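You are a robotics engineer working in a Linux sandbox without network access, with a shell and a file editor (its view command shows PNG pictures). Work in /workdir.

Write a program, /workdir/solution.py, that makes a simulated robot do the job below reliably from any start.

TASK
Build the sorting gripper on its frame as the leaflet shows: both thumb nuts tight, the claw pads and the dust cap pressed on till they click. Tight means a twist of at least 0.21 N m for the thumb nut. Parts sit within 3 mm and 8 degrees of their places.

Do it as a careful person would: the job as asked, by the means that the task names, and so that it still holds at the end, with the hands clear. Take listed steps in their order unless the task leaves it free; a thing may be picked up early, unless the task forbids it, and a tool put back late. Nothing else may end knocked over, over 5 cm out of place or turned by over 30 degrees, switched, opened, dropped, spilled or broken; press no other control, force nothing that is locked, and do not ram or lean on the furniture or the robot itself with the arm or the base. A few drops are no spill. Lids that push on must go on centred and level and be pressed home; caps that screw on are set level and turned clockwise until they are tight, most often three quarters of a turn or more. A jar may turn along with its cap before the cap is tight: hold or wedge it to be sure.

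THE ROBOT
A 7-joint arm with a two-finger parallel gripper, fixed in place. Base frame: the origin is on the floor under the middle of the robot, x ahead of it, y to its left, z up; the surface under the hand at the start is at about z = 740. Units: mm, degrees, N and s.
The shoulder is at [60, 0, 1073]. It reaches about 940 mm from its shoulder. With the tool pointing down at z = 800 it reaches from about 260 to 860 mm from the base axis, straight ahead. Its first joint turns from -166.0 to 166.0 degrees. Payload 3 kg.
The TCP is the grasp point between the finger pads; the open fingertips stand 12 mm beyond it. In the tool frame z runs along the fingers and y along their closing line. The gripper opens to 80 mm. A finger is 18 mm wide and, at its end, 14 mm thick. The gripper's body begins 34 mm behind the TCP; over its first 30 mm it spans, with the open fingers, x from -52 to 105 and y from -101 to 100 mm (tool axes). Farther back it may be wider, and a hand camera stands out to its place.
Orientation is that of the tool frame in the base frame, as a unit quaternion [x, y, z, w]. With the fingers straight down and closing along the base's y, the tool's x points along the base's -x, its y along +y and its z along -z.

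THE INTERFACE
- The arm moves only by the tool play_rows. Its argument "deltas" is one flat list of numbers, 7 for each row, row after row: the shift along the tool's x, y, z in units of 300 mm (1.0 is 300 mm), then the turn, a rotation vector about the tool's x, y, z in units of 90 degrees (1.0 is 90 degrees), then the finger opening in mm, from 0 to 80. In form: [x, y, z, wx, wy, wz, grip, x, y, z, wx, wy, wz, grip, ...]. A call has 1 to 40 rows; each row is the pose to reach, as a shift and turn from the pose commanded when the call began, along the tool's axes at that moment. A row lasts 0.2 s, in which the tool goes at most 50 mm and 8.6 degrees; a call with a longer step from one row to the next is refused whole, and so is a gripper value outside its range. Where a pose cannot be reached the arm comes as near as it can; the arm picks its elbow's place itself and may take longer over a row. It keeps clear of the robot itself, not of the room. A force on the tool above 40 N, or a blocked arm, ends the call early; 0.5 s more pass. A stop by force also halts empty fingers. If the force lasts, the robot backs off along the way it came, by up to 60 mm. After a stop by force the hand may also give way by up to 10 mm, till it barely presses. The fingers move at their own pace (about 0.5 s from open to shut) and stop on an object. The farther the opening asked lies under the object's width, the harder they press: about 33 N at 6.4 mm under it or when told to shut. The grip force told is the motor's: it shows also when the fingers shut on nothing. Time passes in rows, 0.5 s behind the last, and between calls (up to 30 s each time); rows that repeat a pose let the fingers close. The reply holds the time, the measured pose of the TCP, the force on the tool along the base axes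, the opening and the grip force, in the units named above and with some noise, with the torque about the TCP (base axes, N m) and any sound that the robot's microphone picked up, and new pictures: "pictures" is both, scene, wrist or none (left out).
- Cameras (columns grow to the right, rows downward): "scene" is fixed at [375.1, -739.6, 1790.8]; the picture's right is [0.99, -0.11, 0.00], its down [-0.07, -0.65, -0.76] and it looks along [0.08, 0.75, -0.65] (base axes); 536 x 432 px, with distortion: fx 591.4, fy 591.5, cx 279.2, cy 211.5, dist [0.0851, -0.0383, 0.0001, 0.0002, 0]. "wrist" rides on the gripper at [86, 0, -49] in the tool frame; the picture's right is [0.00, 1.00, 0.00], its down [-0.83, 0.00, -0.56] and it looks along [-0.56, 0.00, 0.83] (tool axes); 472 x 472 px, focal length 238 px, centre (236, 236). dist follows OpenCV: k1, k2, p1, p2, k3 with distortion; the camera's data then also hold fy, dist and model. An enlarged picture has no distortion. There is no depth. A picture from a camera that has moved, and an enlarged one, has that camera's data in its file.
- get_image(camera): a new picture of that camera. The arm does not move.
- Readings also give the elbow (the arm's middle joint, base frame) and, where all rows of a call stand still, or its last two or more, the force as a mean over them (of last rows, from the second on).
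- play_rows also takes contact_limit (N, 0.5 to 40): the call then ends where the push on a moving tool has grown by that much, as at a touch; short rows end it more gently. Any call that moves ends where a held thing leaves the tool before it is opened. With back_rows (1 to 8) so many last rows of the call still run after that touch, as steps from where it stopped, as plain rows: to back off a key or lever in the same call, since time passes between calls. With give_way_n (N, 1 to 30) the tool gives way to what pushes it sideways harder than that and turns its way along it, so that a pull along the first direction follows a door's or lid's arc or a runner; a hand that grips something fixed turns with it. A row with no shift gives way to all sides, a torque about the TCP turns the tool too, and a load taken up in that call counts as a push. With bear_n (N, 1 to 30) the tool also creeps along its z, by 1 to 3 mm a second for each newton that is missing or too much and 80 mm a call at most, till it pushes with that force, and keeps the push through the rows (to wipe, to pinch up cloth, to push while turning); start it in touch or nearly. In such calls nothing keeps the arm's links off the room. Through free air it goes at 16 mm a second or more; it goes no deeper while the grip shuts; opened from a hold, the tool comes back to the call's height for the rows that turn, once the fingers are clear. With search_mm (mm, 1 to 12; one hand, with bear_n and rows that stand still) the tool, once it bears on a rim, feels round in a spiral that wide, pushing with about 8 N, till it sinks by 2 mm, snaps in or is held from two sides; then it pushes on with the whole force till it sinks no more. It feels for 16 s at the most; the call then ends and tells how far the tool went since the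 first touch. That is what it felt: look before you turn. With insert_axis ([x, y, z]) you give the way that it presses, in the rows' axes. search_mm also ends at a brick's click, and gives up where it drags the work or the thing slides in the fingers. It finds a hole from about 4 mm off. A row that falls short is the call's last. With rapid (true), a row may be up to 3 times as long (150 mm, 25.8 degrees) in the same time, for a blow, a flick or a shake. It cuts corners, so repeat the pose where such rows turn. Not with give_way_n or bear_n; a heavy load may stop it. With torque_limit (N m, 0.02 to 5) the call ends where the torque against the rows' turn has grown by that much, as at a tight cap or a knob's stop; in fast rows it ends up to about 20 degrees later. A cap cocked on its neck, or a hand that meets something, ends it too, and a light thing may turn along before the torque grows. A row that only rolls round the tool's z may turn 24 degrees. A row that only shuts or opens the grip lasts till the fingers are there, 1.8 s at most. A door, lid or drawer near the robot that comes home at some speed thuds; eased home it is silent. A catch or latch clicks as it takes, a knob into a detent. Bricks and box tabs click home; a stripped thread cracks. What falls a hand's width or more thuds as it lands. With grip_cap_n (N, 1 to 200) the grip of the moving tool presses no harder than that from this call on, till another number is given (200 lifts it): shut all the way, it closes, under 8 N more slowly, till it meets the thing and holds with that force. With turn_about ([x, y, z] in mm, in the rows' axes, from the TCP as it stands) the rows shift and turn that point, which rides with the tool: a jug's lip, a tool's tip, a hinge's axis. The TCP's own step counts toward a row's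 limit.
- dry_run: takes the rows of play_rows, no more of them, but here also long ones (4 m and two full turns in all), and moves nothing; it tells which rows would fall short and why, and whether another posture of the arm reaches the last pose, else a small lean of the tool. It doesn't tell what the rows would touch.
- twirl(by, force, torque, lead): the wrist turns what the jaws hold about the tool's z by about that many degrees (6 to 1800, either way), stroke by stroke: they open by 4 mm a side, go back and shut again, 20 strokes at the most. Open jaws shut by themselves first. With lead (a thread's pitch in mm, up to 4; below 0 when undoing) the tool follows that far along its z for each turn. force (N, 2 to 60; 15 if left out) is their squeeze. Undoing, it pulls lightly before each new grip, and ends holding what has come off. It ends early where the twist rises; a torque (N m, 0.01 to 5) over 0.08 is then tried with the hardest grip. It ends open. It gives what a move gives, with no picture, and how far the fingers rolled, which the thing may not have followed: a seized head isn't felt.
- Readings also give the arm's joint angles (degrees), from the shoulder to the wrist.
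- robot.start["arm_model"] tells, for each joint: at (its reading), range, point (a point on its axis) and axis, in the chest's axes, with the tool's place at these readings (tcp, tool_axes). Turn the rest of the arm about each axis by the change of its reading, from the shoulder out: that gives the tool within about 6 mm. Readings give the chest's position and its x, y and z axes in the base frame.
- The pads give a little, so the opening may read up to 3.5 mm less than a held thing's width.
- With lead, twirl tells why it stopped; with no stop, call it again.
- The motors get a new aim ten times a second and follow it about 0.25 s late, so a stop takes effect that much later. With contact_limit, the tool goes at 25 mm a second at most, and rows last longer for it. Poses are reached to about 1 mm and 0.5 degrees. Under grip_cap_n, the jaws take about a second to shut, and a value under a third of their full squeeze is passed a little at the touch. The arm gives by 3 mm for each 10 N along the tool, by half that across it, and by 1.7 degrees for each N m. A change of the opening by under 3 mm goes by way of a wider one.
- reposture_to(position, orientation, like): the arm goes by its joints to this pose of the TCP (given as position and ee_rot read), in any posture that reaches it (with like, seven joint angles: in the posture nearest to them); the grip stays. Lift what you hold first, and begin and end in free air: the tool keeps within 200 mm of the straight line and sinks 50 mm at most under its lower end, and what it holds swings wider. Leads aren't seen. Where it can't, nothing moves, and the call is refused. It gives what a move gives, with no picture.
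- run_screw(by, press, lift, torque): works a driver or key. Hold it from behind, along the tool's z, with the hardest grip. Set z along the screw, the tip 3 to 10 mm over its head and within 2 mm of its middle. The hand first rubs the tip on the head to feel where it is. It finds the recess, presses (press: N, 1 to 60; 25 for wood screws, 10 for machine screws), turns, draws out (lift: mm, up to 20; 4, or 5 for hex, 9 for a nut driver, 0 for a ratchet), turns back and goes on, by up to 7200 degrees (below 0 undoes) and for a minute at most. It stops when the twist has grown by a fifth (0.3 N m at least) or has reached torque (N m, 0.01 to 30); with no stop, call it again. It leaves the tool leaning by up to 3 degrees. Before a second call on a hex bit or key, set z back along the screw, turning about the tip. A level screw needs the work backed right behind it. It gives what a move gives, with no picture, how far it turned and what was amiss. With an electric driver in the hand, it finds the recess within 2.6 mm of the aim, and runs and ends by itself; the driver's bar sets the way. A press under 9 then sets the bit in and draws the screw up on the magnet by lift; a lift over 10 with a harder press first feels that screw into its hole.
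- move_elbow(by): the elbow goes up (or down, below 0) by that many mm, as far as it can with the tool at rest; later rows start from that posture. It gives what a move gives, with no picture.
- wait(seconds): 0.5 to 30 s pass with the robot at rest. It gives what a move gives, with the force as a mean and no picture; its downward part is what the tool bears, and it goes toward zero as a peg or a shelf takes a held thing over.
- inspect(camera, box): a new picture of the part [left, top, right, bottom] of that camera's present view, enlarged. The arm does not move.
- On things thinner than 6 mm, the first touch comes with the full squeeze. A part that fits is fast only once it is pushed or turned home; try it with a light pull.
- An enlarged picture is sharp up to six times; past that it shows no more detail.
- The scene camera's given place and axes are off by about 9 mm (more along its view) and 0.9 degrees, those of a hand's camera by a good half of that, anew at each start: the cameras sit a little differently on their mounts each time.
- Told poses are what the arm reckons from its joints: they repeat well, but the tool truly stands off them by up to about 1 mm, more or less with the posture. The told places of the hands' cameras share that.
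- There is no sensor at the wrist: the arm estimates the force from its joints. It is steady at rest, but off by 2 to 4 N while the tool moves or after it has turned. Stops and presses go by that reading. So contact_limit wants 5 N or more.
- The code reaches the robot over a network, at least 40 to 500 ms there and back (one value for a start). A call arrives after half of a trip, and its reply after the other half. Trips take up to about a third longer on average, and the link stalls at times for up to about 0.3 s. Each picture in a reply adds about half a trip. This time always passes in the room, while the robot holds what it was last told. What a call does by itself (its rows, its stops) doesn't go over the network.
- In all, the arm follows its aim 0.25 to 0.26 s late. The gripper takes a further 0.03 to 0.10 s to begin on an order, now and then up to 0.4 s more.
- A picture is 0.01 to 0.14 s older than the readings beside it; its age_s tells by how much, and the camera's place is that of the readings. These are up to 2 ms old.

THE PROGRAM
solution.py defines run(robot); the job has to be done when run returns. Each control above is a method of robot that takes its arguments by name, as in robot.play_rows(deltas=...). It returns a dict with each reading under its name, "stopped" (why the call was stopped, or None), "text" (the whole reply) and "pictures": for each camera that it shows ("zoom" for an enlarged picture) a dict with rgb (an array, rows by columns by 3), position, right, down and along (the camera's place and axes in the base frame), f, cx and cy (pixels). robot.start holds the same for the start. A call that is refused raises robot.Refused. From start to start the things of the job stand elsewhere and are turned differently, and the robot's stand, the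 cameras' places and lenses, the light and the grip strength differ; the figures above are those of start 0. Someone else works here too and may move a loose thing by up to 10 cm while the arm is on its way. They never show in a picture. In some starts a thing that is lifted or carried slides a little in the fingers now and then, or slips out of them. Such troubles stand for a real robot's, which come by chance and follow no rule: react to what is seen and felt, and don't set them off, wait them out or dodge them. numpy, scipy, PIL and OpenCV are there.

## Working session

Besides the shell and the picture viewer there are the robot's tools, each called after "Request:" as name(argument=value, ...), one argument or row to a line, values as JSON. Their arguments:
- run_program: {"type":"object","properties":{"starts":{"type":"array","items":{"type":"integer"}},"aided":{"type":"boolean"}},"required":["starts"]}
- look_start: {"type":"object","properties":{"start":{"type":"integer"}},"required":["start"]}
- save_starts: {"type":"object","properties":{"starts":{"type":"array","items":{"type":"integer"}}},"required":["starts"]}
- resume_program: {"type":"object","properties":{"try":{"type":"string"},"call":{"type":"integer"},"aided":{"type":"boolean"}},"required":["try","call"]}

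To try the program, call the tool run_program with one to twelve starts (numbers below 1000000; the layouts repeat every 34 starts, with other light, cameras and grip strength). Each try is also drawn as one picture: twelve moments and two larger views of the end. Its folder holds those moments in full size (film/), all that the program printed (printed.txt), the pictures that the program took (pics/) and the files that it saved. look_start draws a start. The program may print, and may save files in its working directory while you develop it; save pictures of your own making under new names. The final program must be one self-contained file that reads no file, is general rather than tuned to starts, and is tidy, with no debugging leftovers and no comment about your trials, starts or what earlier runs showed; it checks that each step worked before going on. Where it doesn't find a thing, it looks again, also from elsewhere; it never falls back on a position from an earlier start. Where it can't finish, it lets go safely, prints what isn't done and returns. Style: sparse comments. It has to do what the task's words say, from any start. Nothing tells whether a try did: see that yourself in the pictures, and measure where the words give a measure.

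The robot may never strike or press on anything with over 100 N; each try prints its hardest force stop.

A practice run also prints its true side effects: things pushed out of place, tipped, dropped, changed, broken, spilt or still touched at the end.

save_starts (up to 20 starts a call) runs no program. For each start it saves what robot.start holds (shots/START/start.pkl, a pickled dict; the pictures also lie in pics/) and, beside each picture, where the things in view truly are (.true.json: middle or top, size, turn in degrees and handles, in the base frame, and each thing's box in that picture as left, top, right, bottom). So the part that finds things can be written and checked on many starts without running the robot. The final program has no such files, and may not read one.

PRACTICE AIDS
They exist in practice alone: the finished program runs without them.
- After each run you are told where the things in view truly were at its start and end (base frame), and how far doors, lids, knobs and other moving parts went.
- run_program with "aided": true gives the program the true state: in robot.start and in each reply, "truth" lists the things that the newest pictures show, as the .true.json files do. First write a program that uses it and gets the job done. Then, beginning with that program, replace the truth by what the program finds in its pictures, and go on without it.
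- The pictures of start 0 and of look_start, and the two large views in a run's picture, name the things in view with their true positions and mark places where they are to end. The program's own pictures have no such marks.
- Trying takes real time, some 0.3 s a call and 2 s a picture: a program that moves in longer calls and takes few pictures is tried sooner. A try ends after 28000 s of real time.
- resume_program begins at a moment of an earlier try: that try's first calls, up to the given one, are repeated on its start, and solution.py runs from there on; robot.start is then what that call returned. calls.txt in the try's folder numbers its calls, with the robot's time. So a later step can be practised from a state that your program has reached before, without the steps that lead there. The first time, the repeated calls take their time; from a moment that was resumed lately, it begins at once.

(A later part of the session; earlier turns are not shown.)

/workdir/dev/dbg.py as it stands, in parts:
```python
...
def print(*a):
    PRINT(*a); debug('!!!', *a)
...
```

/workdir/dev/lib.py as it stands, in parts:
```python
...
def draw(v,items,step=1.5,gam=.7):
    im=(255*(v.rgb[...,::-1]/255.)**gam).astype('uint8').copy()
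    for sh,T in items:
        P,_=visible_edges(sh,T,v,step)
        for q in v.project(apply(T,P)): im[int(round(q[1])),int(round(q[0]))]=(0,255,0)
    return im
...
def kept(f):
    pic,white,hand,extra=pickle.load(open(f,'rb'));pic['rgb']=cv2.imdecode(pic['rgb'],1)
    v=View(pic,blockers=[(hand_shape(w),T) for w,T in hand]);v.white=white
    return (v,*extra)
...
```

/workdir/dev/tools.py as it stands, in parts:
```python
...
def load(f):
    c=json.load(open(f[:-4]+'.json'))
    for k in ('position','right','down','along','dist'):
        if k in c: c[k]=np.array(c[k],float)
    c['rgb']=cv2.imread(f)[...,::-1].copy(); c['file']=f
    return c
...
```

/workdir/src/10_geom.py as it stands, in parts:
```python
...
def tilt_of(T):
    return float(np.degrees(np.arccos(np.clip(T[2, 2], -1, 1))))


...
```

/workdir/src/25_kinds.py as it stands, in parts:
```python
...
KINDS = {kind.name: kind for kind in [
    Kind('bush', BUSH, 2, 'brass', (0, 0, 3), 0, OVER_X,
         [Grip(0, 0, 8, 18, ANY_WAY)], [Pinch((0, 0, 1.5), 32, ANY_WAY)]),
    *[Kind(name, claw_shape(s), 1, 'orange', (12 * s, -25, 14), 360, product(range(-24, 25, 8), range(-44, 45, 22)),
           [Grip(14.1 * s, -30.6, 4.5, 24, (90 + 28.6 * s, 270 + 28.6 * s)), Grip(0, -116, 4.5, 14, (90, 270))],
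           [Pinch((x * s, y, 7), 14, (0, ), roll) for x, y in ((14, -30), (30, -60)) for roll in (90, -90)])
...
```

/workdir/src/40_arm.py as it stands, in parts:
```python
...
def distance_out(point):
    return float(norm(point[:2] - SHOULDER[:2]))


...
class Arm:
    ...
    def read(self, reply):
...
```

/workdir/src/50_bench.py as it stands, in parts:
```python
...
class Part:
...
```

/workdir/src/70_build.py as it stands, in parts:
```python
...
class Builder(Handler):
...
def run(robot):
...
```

```bash
cd /workdir && cat src/30_fit.py src/35_search.py src/37_hunt.py; cat dev/lib.py dev/t13.py dev/sh.sh dev/mkstate.py dev/m6.py clean.sh; ls runs
```

```text
# ---------------------------------------------------------------- pictures and edge fitting

class View:
    """A picture without distortion; `mount` corrects the camera pose that came with it."""

    def __init__(self, picture, mount=np.eye(4), blockers=()):
        self.rgb = np.ascontiguousarray(picture['rgb'], np.uint8)
        self.f, self.centre = float(picture['f']), np.array([picture['cx'], picture['cy']], float) - 0.5
        self.told = np.eye(4)
        axes = np.c_[picture['right'], picture['down'], picture['along']]
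        self.told[:3, :3] = Rotation.from_matrix(axes).as_matrix()
        self.told[:3, 3] = picture['position']
        self.blockers, self.white = list(blockers), None
        self.masks, self.maps = {}, None
        self.size = np.array(self.rgb.shape[1::-1])
        self.tone = np.log(cv2.GaussianBlur(self.rgb.astype(np.float32), (0, 0), 0.9) + 25)
        self.remount(mount)

    def remount(self, mount):
        self.T = self.told @ mount
        self.eye = self.T[:3, 3]

    def mask(self, colour):
        if colour not in self.masks:
            self.masks[colour] = colour_mask(self, colour)
        return self.masks[colour]

    def edge_maps(self):
        if self.maps is None:
            self.maps = edge_maps(self.tone)
        return self.maps

    def project(self, points, T=None):
        T = self.T if T is None else T
        local = (np.asarray(points, float) - T[:3, 3]) @ T[:3, :3]
        return self.centre + self.f * local[..., :2] / np.maximum(local[..., 2:], 1e-3)

    def mm_per_px(self, points):
        return np.maximum((np.asarray(points, float) - self.eye) @ self.T[:3, 2], 1.0) / self.f

    def shows(self, points, margin=4):
        px = self.project(points)
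        return ((px > margin) & (px < self.size - 1 - margin)).all(-1)

    def on_level(self, px, z):
        px = (np.asarray(px, float) - self.centre) / self.f
        ray = px @ self.T[:3, :2].T + self.T[:3, 2]
        return self.eye + ray * (z - self.eye[2]) / np.minimum(ray[..., 2:], -1e-3)

    def normals(self, points, along):
        px = self.project(points)
        way = unit(self.project(points + 0.1 * along) - px)
        return px, np.stack([-way[..., 1], way[..., 0]], -1)


def sample(image, px):
    flat = px.reshape(-1, 2).astype(np.float32)
    grid = np.resize(flat, (len(flat) // 1024 + 1, 1024, 2))
    out = cv2.remap(image, grid, None, cv2.INTER_LINEAR, borderMode=cv2.BORDER_REPLICATE)
    return out.reshape(-1, *image.shape[2:])[:len(flat)].reshape(*px.shape[:-1], *image.shape[2:])


class Matches:
    """For each model edge point, the picture's edges that lie across it within `reach` mm."""

    def __init__(self, view, T, points, along, reach, step):
        self.view, self.points = view, points
        world = apply(T, points)
        self.px, self.normal = view.normals(world, along @ T[:3, :3].T)
        self.scale = view.mm_per_px(world)
        self.sigma = np.hypot(0.12, 0.3 * self.scale)
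        typical = float(np.median(self.scale))
        pitch = max(0.5, 0.08 / typical)
        span = max(2, int(round(0.15 / typical / pitch)))
        n = int(np.clip(reach / typical, 3, 90) / pitch) + span + 1
        across = np.arange(-n, n + 1) * pitch
        beside = np.linspace(-1, 1, 5) * np.clip(min(0.4 * step, 0.7) / typical, 1, 6)
        way = self.normal[:, ::-1] * [1, -1]
        grid = (self.px[:, None, None] + self.normal[:, None, None] * across[:, None, None]
                + way[:, None, None] * beside[:, None])
        profile = sample(view.tone, grid).mean(2)
        change = profile[:, 2 * span:] - profile[:, :-2 * span]
        grey = change.mean(-1)
        slope = np.sqrt(grey ** 2 + 1.5 * ((change - grey[..., None]) ** 2).mean(-1))
        floor = np.median(slope, 1, keepdims=True) if slope.shape[1] > 8 * span else slope.min(1, keepdims=True)
        left, mid, right = slope[:, :-2], slope[:, 1:-1], slope[:, 2:]
        peak = np.where((mid > left) & (mid >= right), np.maximum(mid - floor, 0), 0)
        where = across[span + 1:-span - 1] + pitch * 0.5 * (left - right) / np.minimum(left - 2 * mid + right, -1e-6)
        best = np.argsort(-peak, 1)[:, :4]
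        self.where, strength = np.take_along_axis(where, best, 1), np.take_along_axis(peak, best, 1)
        self.worth = strength ** 2 / (strength ** 2 + 0.04 ** 2) * (strength / (strength[:, :1] + 1e-6)) ** 0.35

    def moved(self, T, camera=None):
        return ((self.view.project(apply(T, self.points), camera) - self.px) * self.normal).sum(1)

    def choose(self, moved, tolerance):
        """The likeliest edge for each point, and how much it counts."""
        tolerance = np.maximum(tolerance, 2.5 * self.sigma)
        off = (self.where - moved[:, None]) * (self.scale / tolerance)[:, None]
        weight = self.worth * np.exp(-0.5 * np.minimum(off ** 2, 60))
        pick, rows = weight.argmax(1), np.arange(len(moved))
        return self.where[rows, pick], weight[rows, pick]


def settle(matches, motion, spread, tolerances, start=None):
    """Robust Gauss-Newton. motion(x, matches) gives the points' travel; spread is the prior on x."""
    spread = np.asarray(spread, float)
    free = np.flatnonzero(spread > 0)
    x = np.zeros(len(spread)) if start is None else start.copy()
    gain = np.concatenate([m.scale / m.sigma for m in matches])
    for tolerance in tolerances:
        now = [motion(x, m) for m in matches]
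        target, weight = (np.concatenate(v) for v in zip(*[m.choose(d, tolerance) for m, d in zip(matches, now)]))
        now = np.concatenate(now)
        slopes = np.array([np.concatenate([motion(x + 0.01 * np.eye(len(x))[k], m) for m in matches]) - now
                           for k in free]).T / 0.01
        w = 0.3 * weight * gain ** 2
        system = slopes.T @ (slopes * w[:, None]) + np.diag(spread[free] ** -2.0)
        x[free] += np.linalg.solve(system, slopes.T @ (w * (target - now)) - x[free] / spread[free] ** 2)
    return x


def gather(shape, T, views, reach, step, others=()):
    found = [(view, *visible_edges(shape, T, view, step, others)) for view in views]
    return [Matches(view, T, points, along, reach, step) for view, points, along in found if len(points) > 3]


def fit(shape, T, views, spread, reaches=(4, 1.5), step=1.5, others=(), about=np.eye(4)):
    """Refine a pose on the edges of the pictures. Returns it with the share of edges confirmed."""
    before, after = T @ about, inv(about)
    x, matches = np.zeros(6), []
    for reach in reaches:
        matches = gather(shape, before @ twist(x) @ after, views, reach, step, others)
        if sum(len(m.points) for m in matches) < 12:
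            return T, 0.0
        tolerances = np.geomspace(reach / 2, reach / 7, 5)
        x = settle(matches, lambda v, m: m.moved(before @ twist(v) @ after), spread, tolerances, x)
    T = before @ twist(x) @ after
    return T, float(np.concatenate([m.choose(m.moved(T), 0.4)[1] for m in matches]).mean())


def fit_with_mount(shape, T, mount, views, reaches, step=3):
    """Like fit for a shape on the table, but also refines the camera mount that the views share."""
    x, spread = np.zeros(12), (15, 15, 0, 0, 0, 3, 10, 10, 15, 1.5, 1.5, 1.5)
    for reach in reaches:
        matches = gather(shape, T @ twist(x), views, reach, step)
        x = settle(matches, lambda v, m: m.moved(T @ twist(v), m.view.told @ mount @ twist(v[6:])),
                   spread, np.geomspace(reach / 2, reach / 6, 6), x)
        for view in views:
            view.remount(mount @ twist(x[6:]))
    return T @ twist(x), mount @ twist(x[6:])


# ---------------------------------------------------------------- searching a picture

def colour_mask(view, colour):
    """Pixels that may have this colour, judged against the table's."""
    rgb = np.log(cv2.GaussianBlur(view.rgb.astype(np.float32), (0, 0), 1.2) + 6) - view.white
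    red, yellow = rgb[..., 0] - rgb[..., 1], rgb[..., 1] - rgb[..., 2]
    warm, light = red + yellow, rgb.mean(-1)
    if colour == 'black':
        small = cv2.resize(light, None, fx=0.25, fy=0.25, interpolation=cv2.INTER_AREA)
        n = int(np.clip(view.f / 18, 9, 99))
        around = cv2.resize(cv2.morphologyEx(small, cv2.MORPH_CLOSE, np.ones((n, n))), light.shape[::-1])
        return (light < around - 0.15) & (np.abs(warm) < 0.6)
    return {'orange': (red > 0.35) & (yellow > 0.1), 'brass': (red > 0.08) & (red < 0.65) & (yellow > 0.3),
            'red': (red > 0.55) & (yellow < 0.35), 'blue': warm < -0.65, 'slate': warm < -0.2,
            'grey': np.abs(warm + 0.1) < 0.45, 'any': light > -9}[colour]


def edge_maps(tone):
    """For eight directions, how surely an edge crosses near each pixel."""
    gx, gy = (cv2.Sobel(tone, cv2.CV_32F, *d) / 8 for d in ((1, 0), (0, 1)))
    xx, yy, xy = (cv2.GaussianBlur(g.mean(-1), (0, 0), 0.8) for g in (gx * gx, gy * gy, gx * gy))
    power, angle = np.hypot(xx - yy, 2 * xy), 0.5 * np.arctan2(2 * xy, xx - yy)
    sure = power / (power + 0.012 ** 2 + 6 * np.median(power) + 0.5 * cv2.GaussianBlur(power, (0, 0), 3))
    maps = [sure * np.cos(angle - k * np.pi / 8).astype(np.float32) ** 6 for k in range(8)]
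    return np.array([cv2.GaussianBlur(cv2.dilate(m, np.ones((3, 3))), (0, 0), 0.8) for m in maps])


def search(shape, view, level, mask, anchor, yaws, rest=np.eye(4), stride=2, keep=4):
    """Rough poses of a shape that rests at this level with its anchor point on the mask, best first."""
    maps = view.edge_maps()
    anchor = apply(rest, anchor)
    px = np.argwhere(mask[::stride, ::stride])[:, ::-1] * stride
    spots = view.on_level(px, level + anchor[2])
    step = sum(cv2.arcLength(o.astype(np.float32), True) for p in shape for o in (p.outline, *p.holes)) / 70
    tiles = np.unique(np.floor(px / (0.3 * view.f)), axis=0, return_inverse=True)[1].ravel()
    found = []
    for tile in np.unique(tiles):
        here = spots[tiles == tile]
        middle = here.mean(0)
        for yaw in yaws:
            T = pose(*middle, yaw) @ pose(*-anchor) @ rest
            edges = [e for prism in shape for e in prism.edges(apply(inv(T), view.eye), step)]
            points = apply(T, np.vstack([e[0] for e in edges]))
            normal = view.normals(points, np.vstack([e[1] for e in edges]) @ T[:3, :3].T)[1]
            way = np.round(np.arctan2(normal[:, 1], normal[:, 0]) * 8 / np.pi).astype(int) % 8
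            shifts = here - middle
            for part in (slice(None, None, 4), slice(None)):
                at = np.clip(np.rint(view.project(points[part] + shifts[:, None])), 0, view.size - 1).astype(int)
                score = maps[way[part], at[..., 1], at[..., 0]].mean(1)
                order = np.argsort(-score)[:20 + len(score) // 12]
                shifts, score = shifts[order], score[order]
            found += [(s, middle + d, shifted(T, d)) for s, d in distinct(zip(score, shifts), 12, 2)]
    return [(s, T) for s, _, T in distinct(sorted(found, key=lambda f: -f[0]), 12, keep)]


def distinct(ranked, apart, most):
    kept = []
    for item in ranked:
        if all(norm(item[1] - other[1]) > apart for other in kept):
            kept.append(item)
            if len(kept) == most:
                break
    return kept


def undistorted(picture):
    if 'dist' not in picture:
        return picture
    f, cx, cy = picture['f'], picture['cx'] - 0.5, picture['cy'] - 0.5
    lens = np.array([[f, 0, cx], [0, picture.get('fy', f), cy], [0, 0, 1.0]])
    ideal = np.array([[f, 0, cx], [0, f, cy], [0, 0, 1.0]])
    rgb = np.ascontiguousarray(picture['rgb'], np.uint8)
    return {**picture, 'rgb': cv2.undistort(rgb, lens, np.asarray(picture['dist'], float), None, ideal)}


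def table_white(views):
    """The commonest bright colour, which is the table's."""
    rgb = np.log(np.vstack([cv2.blur(v.rgb, (5, 5))[::6, ::6].reshape(-1, 3) for v in views]) + 6.0)
    light = rgb.mean(1)
    return np.median(rgb[light >= np.median(light)], 0).astype(np.float32)


# ---------------------------------------------------------------- finding a part that has fallen

def silhouettes(view, solids):
    mask = np.zeros(view.rgb.shape[:2], np.uint8)
    for shape, T in solids:
        for prism in shape:
            outline = prism.outline if len(prism.outline) > 8 else np.vstack([prism.outline, walk(prism.outline, 15)[0]])
            corners = apply(T, np.vstack([at_height(outline, z) for z in (prism.z0, prism.z1)]))
            corners = corners[(corners - view.eye) @ view.T[:3, 2] > 8]
            if len(corners) > 2:
                cv2.fillConvexPoly(mask, cv2.convexHull(np.rint(view.project(corners)).astype(np.int32)), 1)
    return mask > 0


def crossing(view, points, along):
    """Pixels of edge points, and which of the eight edge maps each belongs to."""
    px, normal = view.normals(points, along)
    return px, np.round(np.arctan2(normal[:, 1], normal[:, 0]) * 8 / np.pi).astype(int) % 8


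def unexplained_edges(view, known, width):
    """The view's edge maps without the edges of the known things."""
    explained = np.zeros(view.edge_maps().shape, np.uint8)
    for shape, T in known:
        points, along = visible_edges([Prism(p.outline, p.z0, p.z1, p.holes) for p in shape], T, view, 1.5, known)
        px, way = crossing(view, apply(T, points), along @ T[:3, :3].T)
        x, y = np.rint(px).astype(int).T
        for beside in (-1, 0, 1):
            explained[(way + beside) % 8, y, x] = 1
    return view.edge_maps() * np.array([cv2.dilate(m, np.ones((width, width))) == 0 for m in explained])


@lru_cache(None)
def aspect(kind, direction):
    """Some of the edge points that a part shows in this direction."""
    eye = kind.middle + 220 * unit(np.array(direction))
    found = [e for prism in kind.shape for e in prism.edges(eye, kind.step)]
    points, along = np.vstack([e[0] for e in found]), np.vstack([e[1] for e in found])
    seen = np.flatnonzero(~hidden_by(kind.shape, np.eye(4), points, eye))
    seen = seen[np.linspace(0, len(seen) - 1, 56).astype(int)]
    return points[seen], along[seen]


class Hunt:
    """Looks in several views at once for a part in any attitude."""

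    def __init__(self, kind, views, known, spot, ignored=()):
        self.kind, self.views, self.known = kind, views, known
        self.cell = 2.3 + kind.radius / 15
        self.centre = kind.anchor if kind.radius > 60 else kind.middle
        self.maps, self.hints = [], []
        for view in views:
            mm = 1 / float(view.mm_per_px(spot))
            maps = unexplained_edges(view, known + view.blockers, 2 * int(1.5 * mm + 1.5) + 1)
            maps *= ~silhouettes(view, [*ignored, *view.blockers])
            if kind.colour != 'grey':
                maps *= cv2.dilate(view.mask(kind.colour).astype(np.uint8), np.ones((2 * int(2.5 * mm + 1) + 1,) * 2))
            self.hints.append(cv2.GaussianBlur(maps.max(0), (0, 0), min(0.6 * kind.radius, 16) * mm))
            slack = np.ones((2 * int(0.25 * self.cell * mm) + 1,) * 2)
            self.maps.append(np.array([cv2.GaussianBlur(cv2.dilate(m, slack), (0, 0), 0.2 * self.cell * mm) for m in maps]))

    def likely_places(self, spots):
        """Groups of spots round those that look most promising."""
        shown = np.array([view.shows(spots) for view in self.views])
        hints = np.array([sample(hint, view.project(spots)) for view, hint in zip(self.views, self.hints)])
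        votes = np.where(shown, np.sqrt(hints), 0.2).mean(0) * (shown.sum(0) > 1)
        spots = spots[np.argsort(-votes)[:20000]]
        reach = max(20, self.kind.radius)
        for _ in range(5 if self.kind.radius < 60 else 2):
            if len(spots):
                near = norm((spots - spots[0])[:, :2]) < reach
                yield spots[near][:int(200 + 12 * self.kind.radius)]
                spots = spots[~near]

    def agreement(self, T, shifts, every=1):
        total = 0
        for view, maps in zip(self.views, self.maps):
            direction = np.rint(4 * unit((view.eye - T[:3, 3]) @ T[:3, :3] - self.kind.middle))
            points, along = (a[::every] for a in aspect(self.kind, tuple(direction)))
            points = apply(T, points)
            way = crossing(view, points, along @ T[:3, :3].T)[1]
            at = np.clip(np.rint(view.project(points + shifts[:, None])), 0, view.size - 1).astype(int)
            total = total + maps[way, at[..., 1], at[..., 0]].mean(1)
        return total / len(self.views)

    def rough_poses(self, spots):
        found, step = [], 57 * self.cell / self.kind.radius
        for tilt in self.kind.tilts:
            turned = []
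            for yaw in np.arange(0, 360 if 1 < tilt_of(tilt) < 179 else self.kind.period or 1, step):
                T = pose(*spots[0], yaw) @ tilt @ pose(*-self.centre)
                shifts = spots - spots[0]
                shifts = shifts[np.argsort(-self.agreement(T, shifts, 5))[:30]]
                scores = self.agreement(T, shifts)
                turned.append((scores.max(), shifted(T, shifts[scores.argmax()])))
            found += sorted(turned, key=lambda f: -f[0])[:2]
        return sorted(found, key=lambda f: -f[0])[:8]

    def refine(self, T):
        """Returns the weight of evidence for the fitted pose, the share of its edges confirmed, and the pose."""
        kind, step = self.kind, self.kind.radius / 40 + 0.8
        turns = (0, 10, 20) if kind.period == 30 else (0,)
        T, score = max((fit(kind.shape, T @ pose(yaw=a), self.views, (5, 5, 8, 12, 12, 12 * (kind.period > 0)),
                            (2 * self.cell, self.cell, 2), step, self.known, pose(*kind.middle)) for a in turns),
                       key=lambda f: f[1])
        edges = sum(len(visible_edges(kind.shape, T, view, step, self.known)[0]) for view in self.views)
        return (score + self.agreement(T, np.zeros((1, 3)))[0]) * edges ** 0.25, score, T

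    def finds(self, spots):
        """The best pose at each likely place, best first."""
        places = [self.rough_poses(group) for group in self.likely_places(spots)]
        least = 0.75 * max((poses[0][0] for poses in places), default=0)
        refined = [[self.refine(T) for rough, T in poses if rough > least] for poses in places]
        return sorted((max(fits, key=lambda f: f[0]) for fits in refined if fits), key=lambda f: -f[0])

import glob,pickle,sys,json,time
for f in sorted(glob.glob('src/*.py')): exec(compile(open(f).read(),f,'exec'))
sys.path.insert(0,'.');from mont import mont
np.set_printoptions(precision=2,suppress=True,linewidth=160)
def draw(v,items,step=1.5,gam=.7):
    im=(255*(v.rgb[...,::-1]/255.)**gam).astype('uint8').copy()
    for sh,T in items:
        P,_=visible_edges(sh,T,v,step)
        for q in v.project(apply(T,P)): im[int(round(q[1])),int(round(q[0]))]=(0,255,0)
    return im
def truth(s):
    d={}
    for c in ('scene','wrist'):
        for x in json.load(open(f'shots/{s%34}/pics/000_{c}.true.json'))['things']: d[tuple(x['centre'])]=x
    return list(d.values())
def debug(*a): print(*[round(x, 2) if isinstance(x, float) else x for x in a])
def debug_keep(*a): pass
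def kept(f):
    pic,white,hand,extra=pickle.load(open(f,'rb'));pic['rgb']=cv2.imdecode(pic['rgb'],1)
    v=View(pic,blockers=[(hand_shape(w),T) for w,T in hand]);v.white=white
    return (v,*extra)
def debug_reply(r): pass
def d6(A, B): return np.r_[(inv(A) @ B)[:3, 3], turn_of(inv(A) @ B)]
exec(open('dev/lib.py').read())
FR=pickle.load(open('dev/frames2.pkl','rb'))
class R: pass
def bench(s,cls=None):
    r=R();r.start=pickle.load(open(f'shots/{s}/start.pkl','rb'))
    b=(cls or Handler)(r);b.frame,b.leaflet=FR[s][:2]
    for x in truth(s):
        for k in KINDS.values():
            if x['name'].endswith(k.name) or x['name'].startswith(k.name): b.loose.append(Part(k,pose(*x['centre'][:2],TABLE,x['yaw'])@pose(*-k.middle[:2])))
    return b
if __name__=='__main__':
  for s in map(int,sys.argv[1:]) if sys.argv[1:] else range(34):
    b=bench(s);out=[];t0=time.time();n=len(b.loose)
    b.arm.T=b.over_frame(-320,-95,330,90)
    def go(T,tag):
        try: b.route(T)
        except Setback: out.append('NOROUTE '+tag)
        b.arm.T=T
    for st in STEPS:
        c=[p for p in b.loose if p.kind is st.kind]
        gs=b.seating_grasps(st)
        if gs[0][1].G[2,2]>-.999: out.append(f'LEANSEAT {st.name}')
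        if c:
            p=min(c,key=lambda p:norm(p.middle-(b.frame@st.seat)[:3,3]));g=b.best_grasp(gs,p,p.T)
            if not g:
                g=b.fetching_grasp(p)
                if g:
                    b.arm.opening=b.arm.width=g.opening;T=g.at(p.T)
                    go(raised(T,45+.4*p.kind.radius),'f');b.loose.remove(p);b.held=Part(p.kind,inv(g.G));b.held.width=g.width;b.arm.T=raised(T,35)
                    room=b.room_for_hand(T,g.opening,0)
                    q=b.free_place(release_pose(p.kind,g.G,g.width)[1],gs)
                    out.append(f'{st.name} r{distance_out(p.middle):.0f} L{180-tilt_of(T):.0f} S{yaw_of(g.swing):.0f} w{g.width} c{room:.0f} mv{norm(d6(p.T,q.T)[:3]):.0f}/{d6(p.T,q.T)[5]:.0f}'+'' if q.stands_on_table else ' FALL')
                    b.arm.opening=b.arm.width=g.width
                    go(raised(q.T@g.G,35),'c');b.held=None;p=q;b.loose.append(p)
                    g=b.best_grasp(gs,p,p.T)
                else: out.append(f'FAIL {st.name} r{distance_out(p.middle):.0f} yaw-out {wrap(yaw_of(p.T)-outward(p.middle)):.0f}')
            if g:
                b.arm.opening=b.arm.width=g.opening
                go(raised(p.T@g.G,45+.4*p.kind.radius),'p '+st.name)
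            b.loose.remove(p)
            if g:
                S,c=b.seat_for(st,b.frame@st.seat,g.G,g.width)
                b.arm.opening=b.arm.width=g.width
                b.held=Part(p.kind,inv(g.G));b.arm.T=raised(p.T@g.G,35);go(raised(S@g.G,st.drop+12),'s '+st.name);b.held=None
        b.fitted[st.name]=Part(st.kind,b.frame@st.seat)
    print(s,round(time.time()-t0),out,flush=True)
grep -E "${2:-^(FORCED|!!!|fetch|put down|examine)}" runs/$1/log.txt | sed 's/np.float[0-9]*//g; s/  */ /g' | cut -c1-130
# usage: mkstate.py RUNDIR 'step name' [occurrence]  -> dev/st.py, prints the call number
exec(open('dev/lib.py').read())
d,name=sys.argv[1:3];occ=int(sys.argv[3]) if sys.argv[3:] else 0
if glob.glob(d+'/k*_leaflet.pkl'):
    v,_,T,aT,G=kept(sorted(glob.glob(d+'/k*_hand.pkl'))[0])
    v2,F,L=kept(sorted(glob.glob(d+'/k*_survey.pkl'))[0])[:3]
    m=inv(aT@CAMERA)@v.T
    open('dev/st.py','w').write('F=np.array(%s)\nM=np.array(%s)\nL=np.array(%s)\nW=np.array(%s,np.float32)\n'%(F.tolist(),m.tolist(),L.tolist(),v2.white.tolist()))
open('dev/st.py','a').write(f'FIRST={name!r}\n')
clock=[float(l[len('===== '+name):].split()[0]) for l in open(d+'/log.txt') if l.startswith('===== '+name)][occ]
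print([l.strip() for l in open(d+'/calls.txt') if abs(float(l.split()[1])-clock)<0.05])
def experiment(b, centre):
    a=b.arm
    for rep in range(2):
        a.play(b.wound_back(centre, 90)); a.rest(); debug('idle', a.torque)
        a.set_opening(0); a.rest(); debug('shut', a.torque, a.width, a.reply['grip_force'])
        rows=[];j0=a.reply['joint angles'][6]
        for i in range(22):
            a.play([a.T@pose(yaw=3)]); m=a.torque; w=a.width
            if rep: a.rest()
            rows.append((3*i+3-(a.reply['joint angles'][6]-j0), m, a.torque, w, a.width, *a.reply['contact_force']))
        debug(np.array(rows).T)
        a.set_opening(39); a.rest(); debug('idle', a.torque)
    for k in range(10):
        a.set_opening(0)
        a.play([a.T@pose(yaw=y) for y in (2,4)]); a.rest()
        m,h,j,w=a.torque,heading_of(a.T),a.reply['joint angles'][6],a.width
        a.set_opening(39); a.rest()
        debug('release', w, m-a.torque, wrap(h-heading_of(a.T)), a.reply['joint angles'][6]-j)
    a.play(b.wound_back(centre, 90))
    r=b.robot.twirl(by=120,force=30,torque=0.3,lead=1.5)
    debug(r['text'])
def run(robot):
    b,steps=resumed(robot)
    experiment(b,b.arm.T[:3,3]-UP*15)
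    b.check_seated(steps[0],F@steps[0].seat)
003_start8
004_start8
005_start8
006_start8
007_start32
008_start1
008_start6
009_start22
010_start22
011_start22
012_start22
013_start22
014_start22
015_start34
015_start36
015_start37
015_start39
015_start56
015_start58
016_start34
017_start34
018_start34
019_start10
019_start3
019_start4
019_start9
020_start11
020_start24
020_start31
020_start32
```

View /workdir/start0/pics/000_scene.png

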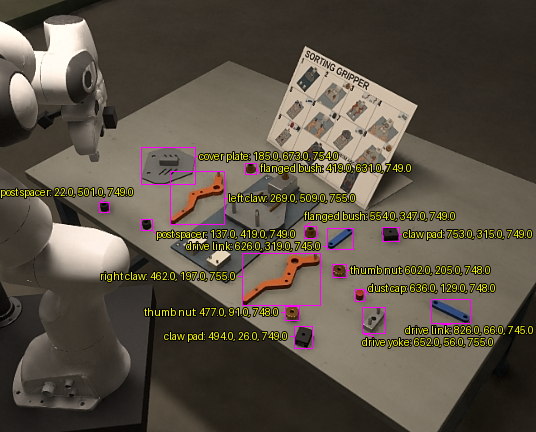

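```bash
cd /workdir && for r in 020_start11 020_start24; do echo "## $r"; sh dev/sh.sh $r '^(FORCED|!!!|fetch|put down|examine|=====)' | tail -45; done
```

```text
## 020_start11
===== right spacer 663.9 [99.0, 29.7, -28.6, 110.1, 19.4, 45.0, -6.8]
examine [((7.45), 0.87, 0), ((7.44), 0.87, 0)] [-112.08 -11.9 8.65]
fetch 0.0 [-0. 10. 0.] [0. 0. 0.] 23 628.94
!!! right spacer: it slipped out of the fingers
===== right spacer 727.3 [94.7, 42.1, -20.9, 102.0, 9.4, 46.0, -49.7]
examine [((7.44), 0.86, 0), ((7.44), 0.86, 0)] [-111.85 -12.65 8.79]
fetch 0.0 [-0. 10. 0.] [0. 0. 0.] 23 628.17
put down 0.0 0.0 10.0 [590.66 36.66 236.91]
===== cover 831.2 [94.2, 29.4, -34.1, 119.2, 26.1, 38.9, -2.5]
fetch 0.0 [ 0. -17. 0.] [0. 0. 0.] 16 820.83
put down 0.0 0.0 17.0 [634.24 74.88 215.24]
FORCED DROP cover [ 6.42 -0.05 96.18]
!!! cover: it slipped out of the fingers
===== cover 871.6 [57.7, 25.7, 4.7, 105.8, -2.6, 48.9, -162.7]
examine [((7.14), 0.61, 9)] [-25.65 54.32 85.31]
===== left nut 961.3 [73.6, 30.9, -12.0, 106.1, 8.6, 43.9, 12.1]
===== right nut 1088.9 [63.9, 25.3, 3.8, 114.6, -2.6, 40.3, -28.7]
FORCED DROP nut [63.25 -0.95 88.2 ]
!!! right nut: it slipped out of the fingers
===== right nut 1109.8 [39.5, 18.5, 18.8, 121.1, -9.4, 41.9, -106.0]
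examine [((7.17), 0.72, 177), ((7.19), 0.72, 177)] [122.54 -0.16 8.39]
fetch 177.39 [-0.86 0. -0. ] [0. 0. 0.] 31 567.1
!!! right nut: the fingers met something beside it
===== right nut 1167.0 [31.0, 30.7, 20.1, 121.2, -18.5, 32.3, -52.5]
examine [((7.2), 0.72, 177), ((7.2), 0.72, 177)] [121.6 -0.2 8.09]
!!! right nut: the hand cannot get at it
===== right nut 1205.7 [42.4, 21.6, 9.7, 123.6, -6.1, 35.2, 74.3]
examine [((7.17), 0.71, 178), ((7.18), 0.71, 178)] [121.49 -0.05 8.03]
fetch 177.81 [-0.51 0. -0. ] [0. 0. 0.] 31 567.33
!!! right nut: the fingers met something beside it
===== right nut 1266.4 [28.1, 31.0, 23.0, 121.5, -22.4, 32.4, -49.2]
examine [((7.16), 0.71, 178), ((7.18), 0.71, 178)] [121.67 -0.4 8.1 ]
!!! right nut: the hand cannot get at it
===== right nut 1305.1 [39.9, 22.0, 12.1, 123.3, -7.8, 35.5, 75.2]
examine [((7.15), 0.71, 178), ((7.15), 0.71, 178)] [121.54 0.3 8.14]
fetch 177.63 [-0.21 -0. -0. ] [0. 0. 0.] 31 567.67
!!! right nut: the fingers met something beside it
===== right nut 1367.8 [24.4, 31.9, 26.5, 121.6, -26.2, 32.5, -46.6]
examine [((7.16), 0.71, 177), ((7.15), 0.71, 177)] [121.81 -0.38 7.98]
!!! right nut: the hand cannot get at it
===== right nut 1406.8 [33.7, 22.3, 18.4, 123.6, -12.0, 35.7, 78.4]
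examine [((7.14), 0.71, 177), ((7.13), 0.71, 177)] [122.02 0.43 8.1 ]
!!! right nut: the hand cannot get at it
!!! Stopped: gave up on the right nut
!!! Not done: right nut, cap, left pad, right pad
## 020_start24
examine [((7.57), 0.83, 111), ((7.55), 0.82, 112)] [-143.8 45.46 11.15]
fetch 111.5 [-9.74 0. -0. ] [0. 0. 0.] 32 704.49
put down 86.83 0.0 25.0 [637.03 18.53 245.23]
examine [((1.92), 0.16, 95), ((7.4), 0.8, 112)] [-228.99 -101.25 11.05]
fetch 111.5 [2.11 0. 0. ] [0. 0. 0.] 32 622.22
put down 86.52 0.0 25.0 [659.44 4.02 244.49]
examine [((2.73), 0.2, 88), ((7.57), 0.82, 111)] [-257.93 -114.33 11.18]
fetch 111.46 [ -2.59 -26.98 0. ] [0. 0. 0.] 32 630.21
put down 34.48 6.41 50.0 [668.59 38.15 204.82]
examine [((4.26), 0.29, 40), ((8.02), 0.81, 0)] [-247.73 -109.55 8.3 ]
===== right bush 757.7 [47.0, 36.2, -30.8, 109.6, 27.6, 41.6, -0.2]
===== left claw 787.1 [42.9, 34.0, -33.1, 114.3, 27.8, 39.7, -7.7]
FORCED DROP left claw [-117.24 -6.31 79.41]
!!! left claw: it slipped out of the fingers
===== left claw 811.7 [50.0, 26.7, -28.2, 112.2, 17.1, 45.4, -26.3]
examine [((8.99), 0.9, 0)] [-71.73 -35.45 22.68]
fetch 0.18 [ 0.18 10.01 -0. ] [0. 0. 0.] 24 601.76
put down 0.0 0.0 10.0 [536.32 92.75 220.29]
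===== right claw 965.5 [50.4, 34.1, -31.7, 112.8, 26.4, 43.2, 31.1]
===== yoke 993.3 [32.5, 26.9, -22.5, 121.9, 18.3, 34.5, -31.9]
FORCED DROP yoke [55.67 74.24 53.6 ]
!!! yoke: it slipped out of the fingers
===== yoke 1014.4 [33.4, 39.6, -29.6, 96.5, 24.2, 50.3, -10.5]
examine [((7.31), 0.71, 90), ((7.31), 0.71, 90)] [171.18 114.86 11.6 ]
!!! yoke: the hand cannot get at it
===== yoke 1084.0 [29.9, 54.5, -41.5, 85.1, 40.6, 55.9, 49.0]
examine [((7.45), 0.74, 90), ((7.45), 0.74, 90)] [171.21 114.93 11.62]
!!! yoke: the hand cannot get at it
===== yoke 1160.8 [31.5, 55.9, -44.0, 84.6, 43.1, 57.3, 48.0]
examine [((7.41), 0.73, 90), ((7.41), 0.73, 90)] [171.21 114.93 11.38]
!!! yoke: the hand cannot get at it
===== yoke 1230.2 [32.4, 56.3, -45.1, 84.8, 44.2, 57.5, 47.2]
examine [((7.02), 0.67, 90), ((7.02), 0.67, 90)] [171.21 115.06 11.41]
!!! yoke: the hand cannot get at it
===== yoke 1300.2 [33.6, 57.8, -47.4, 84.4, 46.8, 58.7, 46.4]
examine [((7.27), 0.71, 90), ((7.28), 0.71, 90)] [171.29 114.89 11.4 ]
!!! yoke: the hand cannot get at it
===== yoke 1377.6 [34.9, 58.7, -49.3, 84.5, 48.7, 59.4, 45.7]
examine [((7.43), 0.74, 90), ((7.43), 0.74, 90)] [171.11 115.01 11.42]
!!! yoke: the hand cannot get at it
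===== yoke 1454.2 [35.6, 59.3, -50.3, 84.4, 49.7, 59.8, 45.1]
examine [((7.38), 0.73, 90), ((7.38), 0.73, 90)] [171.17 114.81 11.49]
!!! yoke: the hand cannot get at it
!!! Stopped: gave up on the yoke
!!! Not done: yoke, left link, right link, left spacer, right spacer, cover, left nut, right nut, cap, left pad, right pad
```

```bash
cd /workdir && for r in 020_start31 020_start32; do echo "## $r"; sh dev/sh.sh $r '^(FORCED|!!!|fetch|put down|examine|=====)' | tail -40; done
```

```text
## 020_start31
===== left claw 210.6 [13.4, 18.2, -36.7, 126.8, 17.5, 39.5, 9.2]
examine [((8.65), 0.84, 11)] [-68.61 -73.24 34.56]
===== right claw 325.1 [1.9, 26.1, -28.9, 125.3, 21.1, 33.8, 31.4]
===== yoke 352.5 [-18.0, 21.6, -20.1, 130.2, 14.3, 30.2, -33.0]
===== left link 381.1 [-12.7, 39.0, -25.0, 101.8, 22.2, 44.1, -4.3]
===== right link 406.1 [-0.3, 39.0, -34.1, 104.3, 29.5, 46.3, 44.3]
fetch 0.0 [ 0. 0. -0.] [ 0. 0. -30.] 18 791.76
put down 0.0 0.0 0.0 [670.69 79.42 221.8 ]
!!! right link: it is not where it was
===== right link 431.6 [-50.3, 55.6, -14.1, 72.2, 14.4, 54.0, -86.3]
examine [((7.66), 0.83, 1)] [301.28 162.2 4.62]
===== left spacer 530.1 [-25.5, 31.5, -14.2, 109.9, 11.8, 39.7, -51.2]
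===== right spacer 557.4 [-6.5, 26.5, -23.8, 120.0, 18.6, 36.6, 1.6]
fetch 0.0 [ -0. -10. -0.] [0. 0. 0.] 23 801.2
put down 0.0 0.0 10.0 [648.74 29.1 208.1 ]
FORCED DROP spacer [ 6.94 4.9 86.4 ]
!!! right spacer: it slipped out of the fingers
===== right spacer 597.6 [-9.9, 19.9, -25.6, 120.7, 12.6, 42.0, -3.9]
examine [((6.64), 0.83, 90), ((6.62), 0.82, 90)] [29.53 30.86 36.3 ]
!!! right spacer: the hand cannot get at it
===== right spacer 648.3 [0.8, 28.9, -39.7, 116.0, 26.8, 43.9, 52.2]
examine [((6.74), 0.85, 90), ((6.74), 0.85, 90)] [29.61 30.94 36.11]
!!! right spacer: the hand cannot get at it
===== right spacer 704.8 [6.9, 32.1, -46.6, 115.2, 32.2, 46.2, 48.8]
examine [((6.52), 0.83, 90), ((6.52), 0.83, 90)] [29.61 30.9 36.07]
!!! right spacer: the hand cannot get at it
===== right spacer 760.2 [10.4, 34.3, -50.7, 114.9, 36.3, 47.5, 46.1]
examine [((6.5), 0.81, 89), ((6.51), 0.81, 89)] [29.58 30.94 36.31]
!!! right spacer: the hand cannot get at it
===== right spacer 816.6 [13.7, 37.0, -54.6, 114.4, 40.2, 49.6, 44.1]
examine [((6.51), 0.82, 90), ((6.51), 0.82, 90)] [29.52 30.79 36.11]
!!! right spacer: the hand cannot get at it
===== right spacer 874.4 [16.2, 39.4, -57.7, 113.9, 43.1, 51.4, 42.6]
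examine [((6.52), 0.81, 90), ((6.52), 0.81, 90)] [29.56 30.95 36.23]
!!! right spacer: the hand cannot get at it
===== right spacer 931.7 [18.2, 41.9, -60.6, 113.7, 46.9, 53.3, 40.1]
examine [((6.55), 0.83, 90), ((6.55), 0.83, 90)] [29.7 30.85 36.16]
!!! right spacer: the hand cannot get at it
!!! Stopped: gave up on the right spacer
!!! Not done: right spacer, cover, left nut, right nut, cap, left pad, right pad
## 020_start32
fetch 177.5 [-0.21 -0. -0. ] [0. 0. 0.] 31 354.21
put down 112.5 16.82 65.0 [552.13 5.55 202.6 ]
examine [((0.52), 0.08, 115), ((5.0), 0.43, 164)] [421.66 -63.45 7.38]
examine [((6.52), 0.68, 177), ((6.54), 0.68, 178)] [420.81 -65.58 7.99]
fetch 177.55 [-0.22 0. -0. ] [0. 0. 0.] 31 357.47
put down 112.56 16.85 65.0 [549.55 9.75 201.82]
examine [((0.57), 0.08, 121), ((2.93), 0.24, 120)] [427.98 -61.96 7.69]
examine [((6.57), 0.69, 178), ((6.58), 0.69, 178)] [428.6 -71.03 7.89]
fetch 177.83 [ 0.17 -0. 0. ] [0. 0. 0.] 31 358.16
put down 112.84 16.51 65.0 [552.72 -4.19 202.76]
examine [((0.75), 0.08, 120), ((7.23), 0.74, 179)] [424.52 -59.9 7.94]
fetch 178.74 [-0.06 -0. 0. ] [0. 0. 0.] 31 364.23
!!! left nut: it slipped out of the fingers
===== left nut 3320.2 [62.9, 77.8, -83.8, 154.4, 89.4, 75.9, -125.9]
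examine [((6.62), 0.7, 177), ((6.62), 0.7, 177)] [420.27 -66.3 7.85]
fetch 177.34 [-0.1 -0. -0. ] [0. 0. 0.] 31 356.56
put down 112.34 17.43 65.0 [551.63 5.89 202.55]
examine [((0.54), 0.09, 118), ((2.89), 0.23, 122)] [428.02 -61.14 5.46]
examine [((6.48), 0.68, 178), ((6.5), 0.68, 178)] [427.92 -71.15 7.77]
fetch 177.92 [-0.13 -0. 0. ] [0. 0. 0.] 31 357.63
put down 112.92 17.27 65.0 [549.15 10.74 201.57]
examine [((0.61), 0.09, 120), ((3.6), 0.3, 88)] [431. -63.14 3.98]
examine [((6.62), 0.69, 177), ((6.62), 0.69, 178)] [430.3 -70.08 7.84]
fetch 177.54 [0.19 0. 0. ] [0. 0. 0.] 31 359.98
put down 112.55 16.38 65.0 [552.98 2.85 202.87]
examine [((0.36), 0.06, 125), ((2.3), 0.19, 129)] [421.26 -57.39 4.47]
examine [((6.6), 0.68, 177), ((6.6), 0.68, 177)] [408.44 -65.4 7.65]
fetch 177.3 [-0.13 -0. -0. ] [0. 0. 0.] 31 350.06
put down 112.3 16.92 65.0 [548.6 -12.63 201.04]
examine [((0.66), 0.09, 116), ((6.2), 0.58, 174)] [422.08 -65.32 7.59]
fetch 174.19 [-0.35 -0. 0. ] [0. 0. 0.] 31 358.46
put down 109.2 17.16 65.0 [278.09 -87.82 126.25]
!!! left nut: no clear way for the hand
===== left nut 3682.5 [-44.0, 11.2, 4.4, 161.0, -5.4, 9.4, -190.6]
put down 109.2 17.16 65.0 [278.09 -87.82 126.25]
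!!! left nut: no clear way for the hand
!!! Stopped: gave up on the left nut
put down 109.2 17.16 65.0 [278.09 -87.82 126.25]
!!! Stopped: no clear way for the hand
!!! Not done: left nut, right nut, cap, left pad, right pad
```

```bash
cd /workdir && grep -n -B8 -A1 "met something" runs/020_start11/log.txt | cut -c1-220 | head -24; cat > dev/t21.py <<'EOF'
exec(open('dev/lib.py').read())
class R: pass
def state(run,hunt,exam):
    v,name,spot,F,L,parts,finds=kept(f'runs/{run}/{hunt}')
    s=int(run.split('start')[1])%34
    r=R();r.start=pickle.load(open(f'shots/{s}/start.pkl','rb'))
    b=Builder(r);b.frame,b.leaflet=F,L
    b.loose=[Part(KINDS[n],T) for n,T in parts]
    v2,name,T=kept(f'runs/{run}/{exam}')
    p=Part(KINDS[name],T);b.loose.append(p)
    return b,p,v,v2
if __name__=='__main__':
    ims=[]
    for a in (('020_start24','k133_hunt.pkl','k136_examine.pkl'),('020_start31','k092_hunt.pkl','k095_examine.pkl'),('020_start11','k090_hunt.pkl','k093_examine.pkl')):
        b,p,v,v2=state(*a)
        print(p.kind.name,distance_out(p.middle),tilt_of(p.T))
        ims+=[draw(v,[p.solid]),draw(v2,[p.solid])]
    cv2.imwrite('pics/a.png',np.vstack([np.hstack(ims[0::2]),np.hstack(ims[1::2])]))
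EOF
ls runs/020_start11/k08[5-9]* runs/020_start11/k09*; python3 dev/t21.py
```

```text
173-FORCED DROP nut [63.25 -0.95 88.2 ]
174-!!! right nut: it slipped out of the fingers
175-===== right nut 1109.8 [39.5, 18.5, 18.8, 121.1, -9.4, 41.9, -106.0]
176-survey [('pad', 0.55)] 3
177-locate [(np.float32(5.12), 0.61, 179)]
178-examine [(np.float32(7.17), 0.72, 177), (np.float32(7.19), 0.72, 177)] [122.54  -0.16   8.39]
179-fetch 177.39 [-0.86  0.   -0.  ] [0. 0. 0.] 31 567.1
180-table 0.75 0.75 [-0.1  -0.11  0.18  0.11 -0.35 -0.26]
181:!!! right nut: the fingers met something beside it
182-===== right nut 1167.0 [31.0, 30.7, 20.1, 121.2, -18.5, 32.3, -52.5]
--
185-examine [(np.float32(7.2), 0.72, 177), (np.float32(7.2), 0.72, 177)] [121.6   -0.2    8.09]
186-!!! right nut: the hand cannot get at it
187-===== right nut 1205.7 [42.4, 21.6, 9.7, 123.6, -6.1, 35.2, 74.3]
188-survey [('pad', 0.5)] 3
189-locate [(np.float32(4.67), 0.6, 179)]
190-examine [(np.float32(7.17), 0.71, 178), (np.float32(7.18), 0.71, 178)] [121.49  -0.05   8.03]
191-fetch 177.81 [-0.51  0.   -0.  ] [0. 0. 0.] 31 567.33
192-table 0.74 0.79 [-0.21 -0.21 -0.14 -0.2   0.23 -0.39]
193:!!! right nut: the fingers met something beside it
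194-===== right nut 1266.4 [28.1, 31.0, 23.0, 121.5, -22.4, 32.4, -49.2]
--
198-!!! right nut: the hand cannot get at it
199-===== right nut 1305.1 [39.9, 22.0, 12.1, 123.3, -7.8, 35.5, 75.2]
runs/020_start11/k085_hunt.pkl
runs/020_start11/k086_examine.pkl
runs/020_start11/k087_examine.pkl
runs/020_start11/k088_examine.pkl
runs/020_start11/k089_table.pkl
runs/020_start11/k090_hand.pkl
runs/020_start11/k091_placed.pkl
runs/020_start11/k092_table.pkl
runs/020_start11/k093_hand.pkl
runs/020_start11/k094_placed.pkl
runs/020_start11/k095_table.pkl
runs/020_start11/k096_survey.pkl
runs/020_start11/k097_hunt.pkl
runs/020_start11/k098_hunt.pkl
runs/020_start11/k099_hunt.pkl
yoke 710.1612325321283 90.3002523432062
spacer 598.6388603960511 90.27862894701663Traceback (most recent call last):
  File "/workdir/dev/t21.py", line 15, in <module>
    b,p,v,v2=state(*a)
             ~~~~~^^^^
  File "/workdir/dev/t21.py", line 4, in state
    v,name,spot,F,L,parts,finds=kept(f'runs/{run}/{hunt}')
                                ~~~~^^^^^^^^^^^^^^^^^^^^^^
  File "<string>", line 19, in kept
FileNotFoundError: [Errno 2] No such file or directory: 'runs/020_start11/k090_hunt.pkl'
```

```bash
cd /workdir && sed -i "s/k090_hunt.pkl','k093_examine/k098_hunt.pkl','k101_examine/" dev/t21.py && python3 dev/t21.py; awk '$2>1150 && $2<1170' runs/020_start11/calls.txt | cut -c1-260 | tail -12
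```

```text
yoke 710.1612325321283 90.3002523432062
spacer 598.6388603960511 90.27862894701663
nut 567.0973375694164 177.3896369752239
597 1150.6 s wait
598 1150.7 s inspect
599 1161.2 s play_rows
600 1162.3 s wait
601 1162.4 s inspect
602 1163.8 s play_rows
603 1165.6 s play_rows
604 1167.0 s play_rows
```

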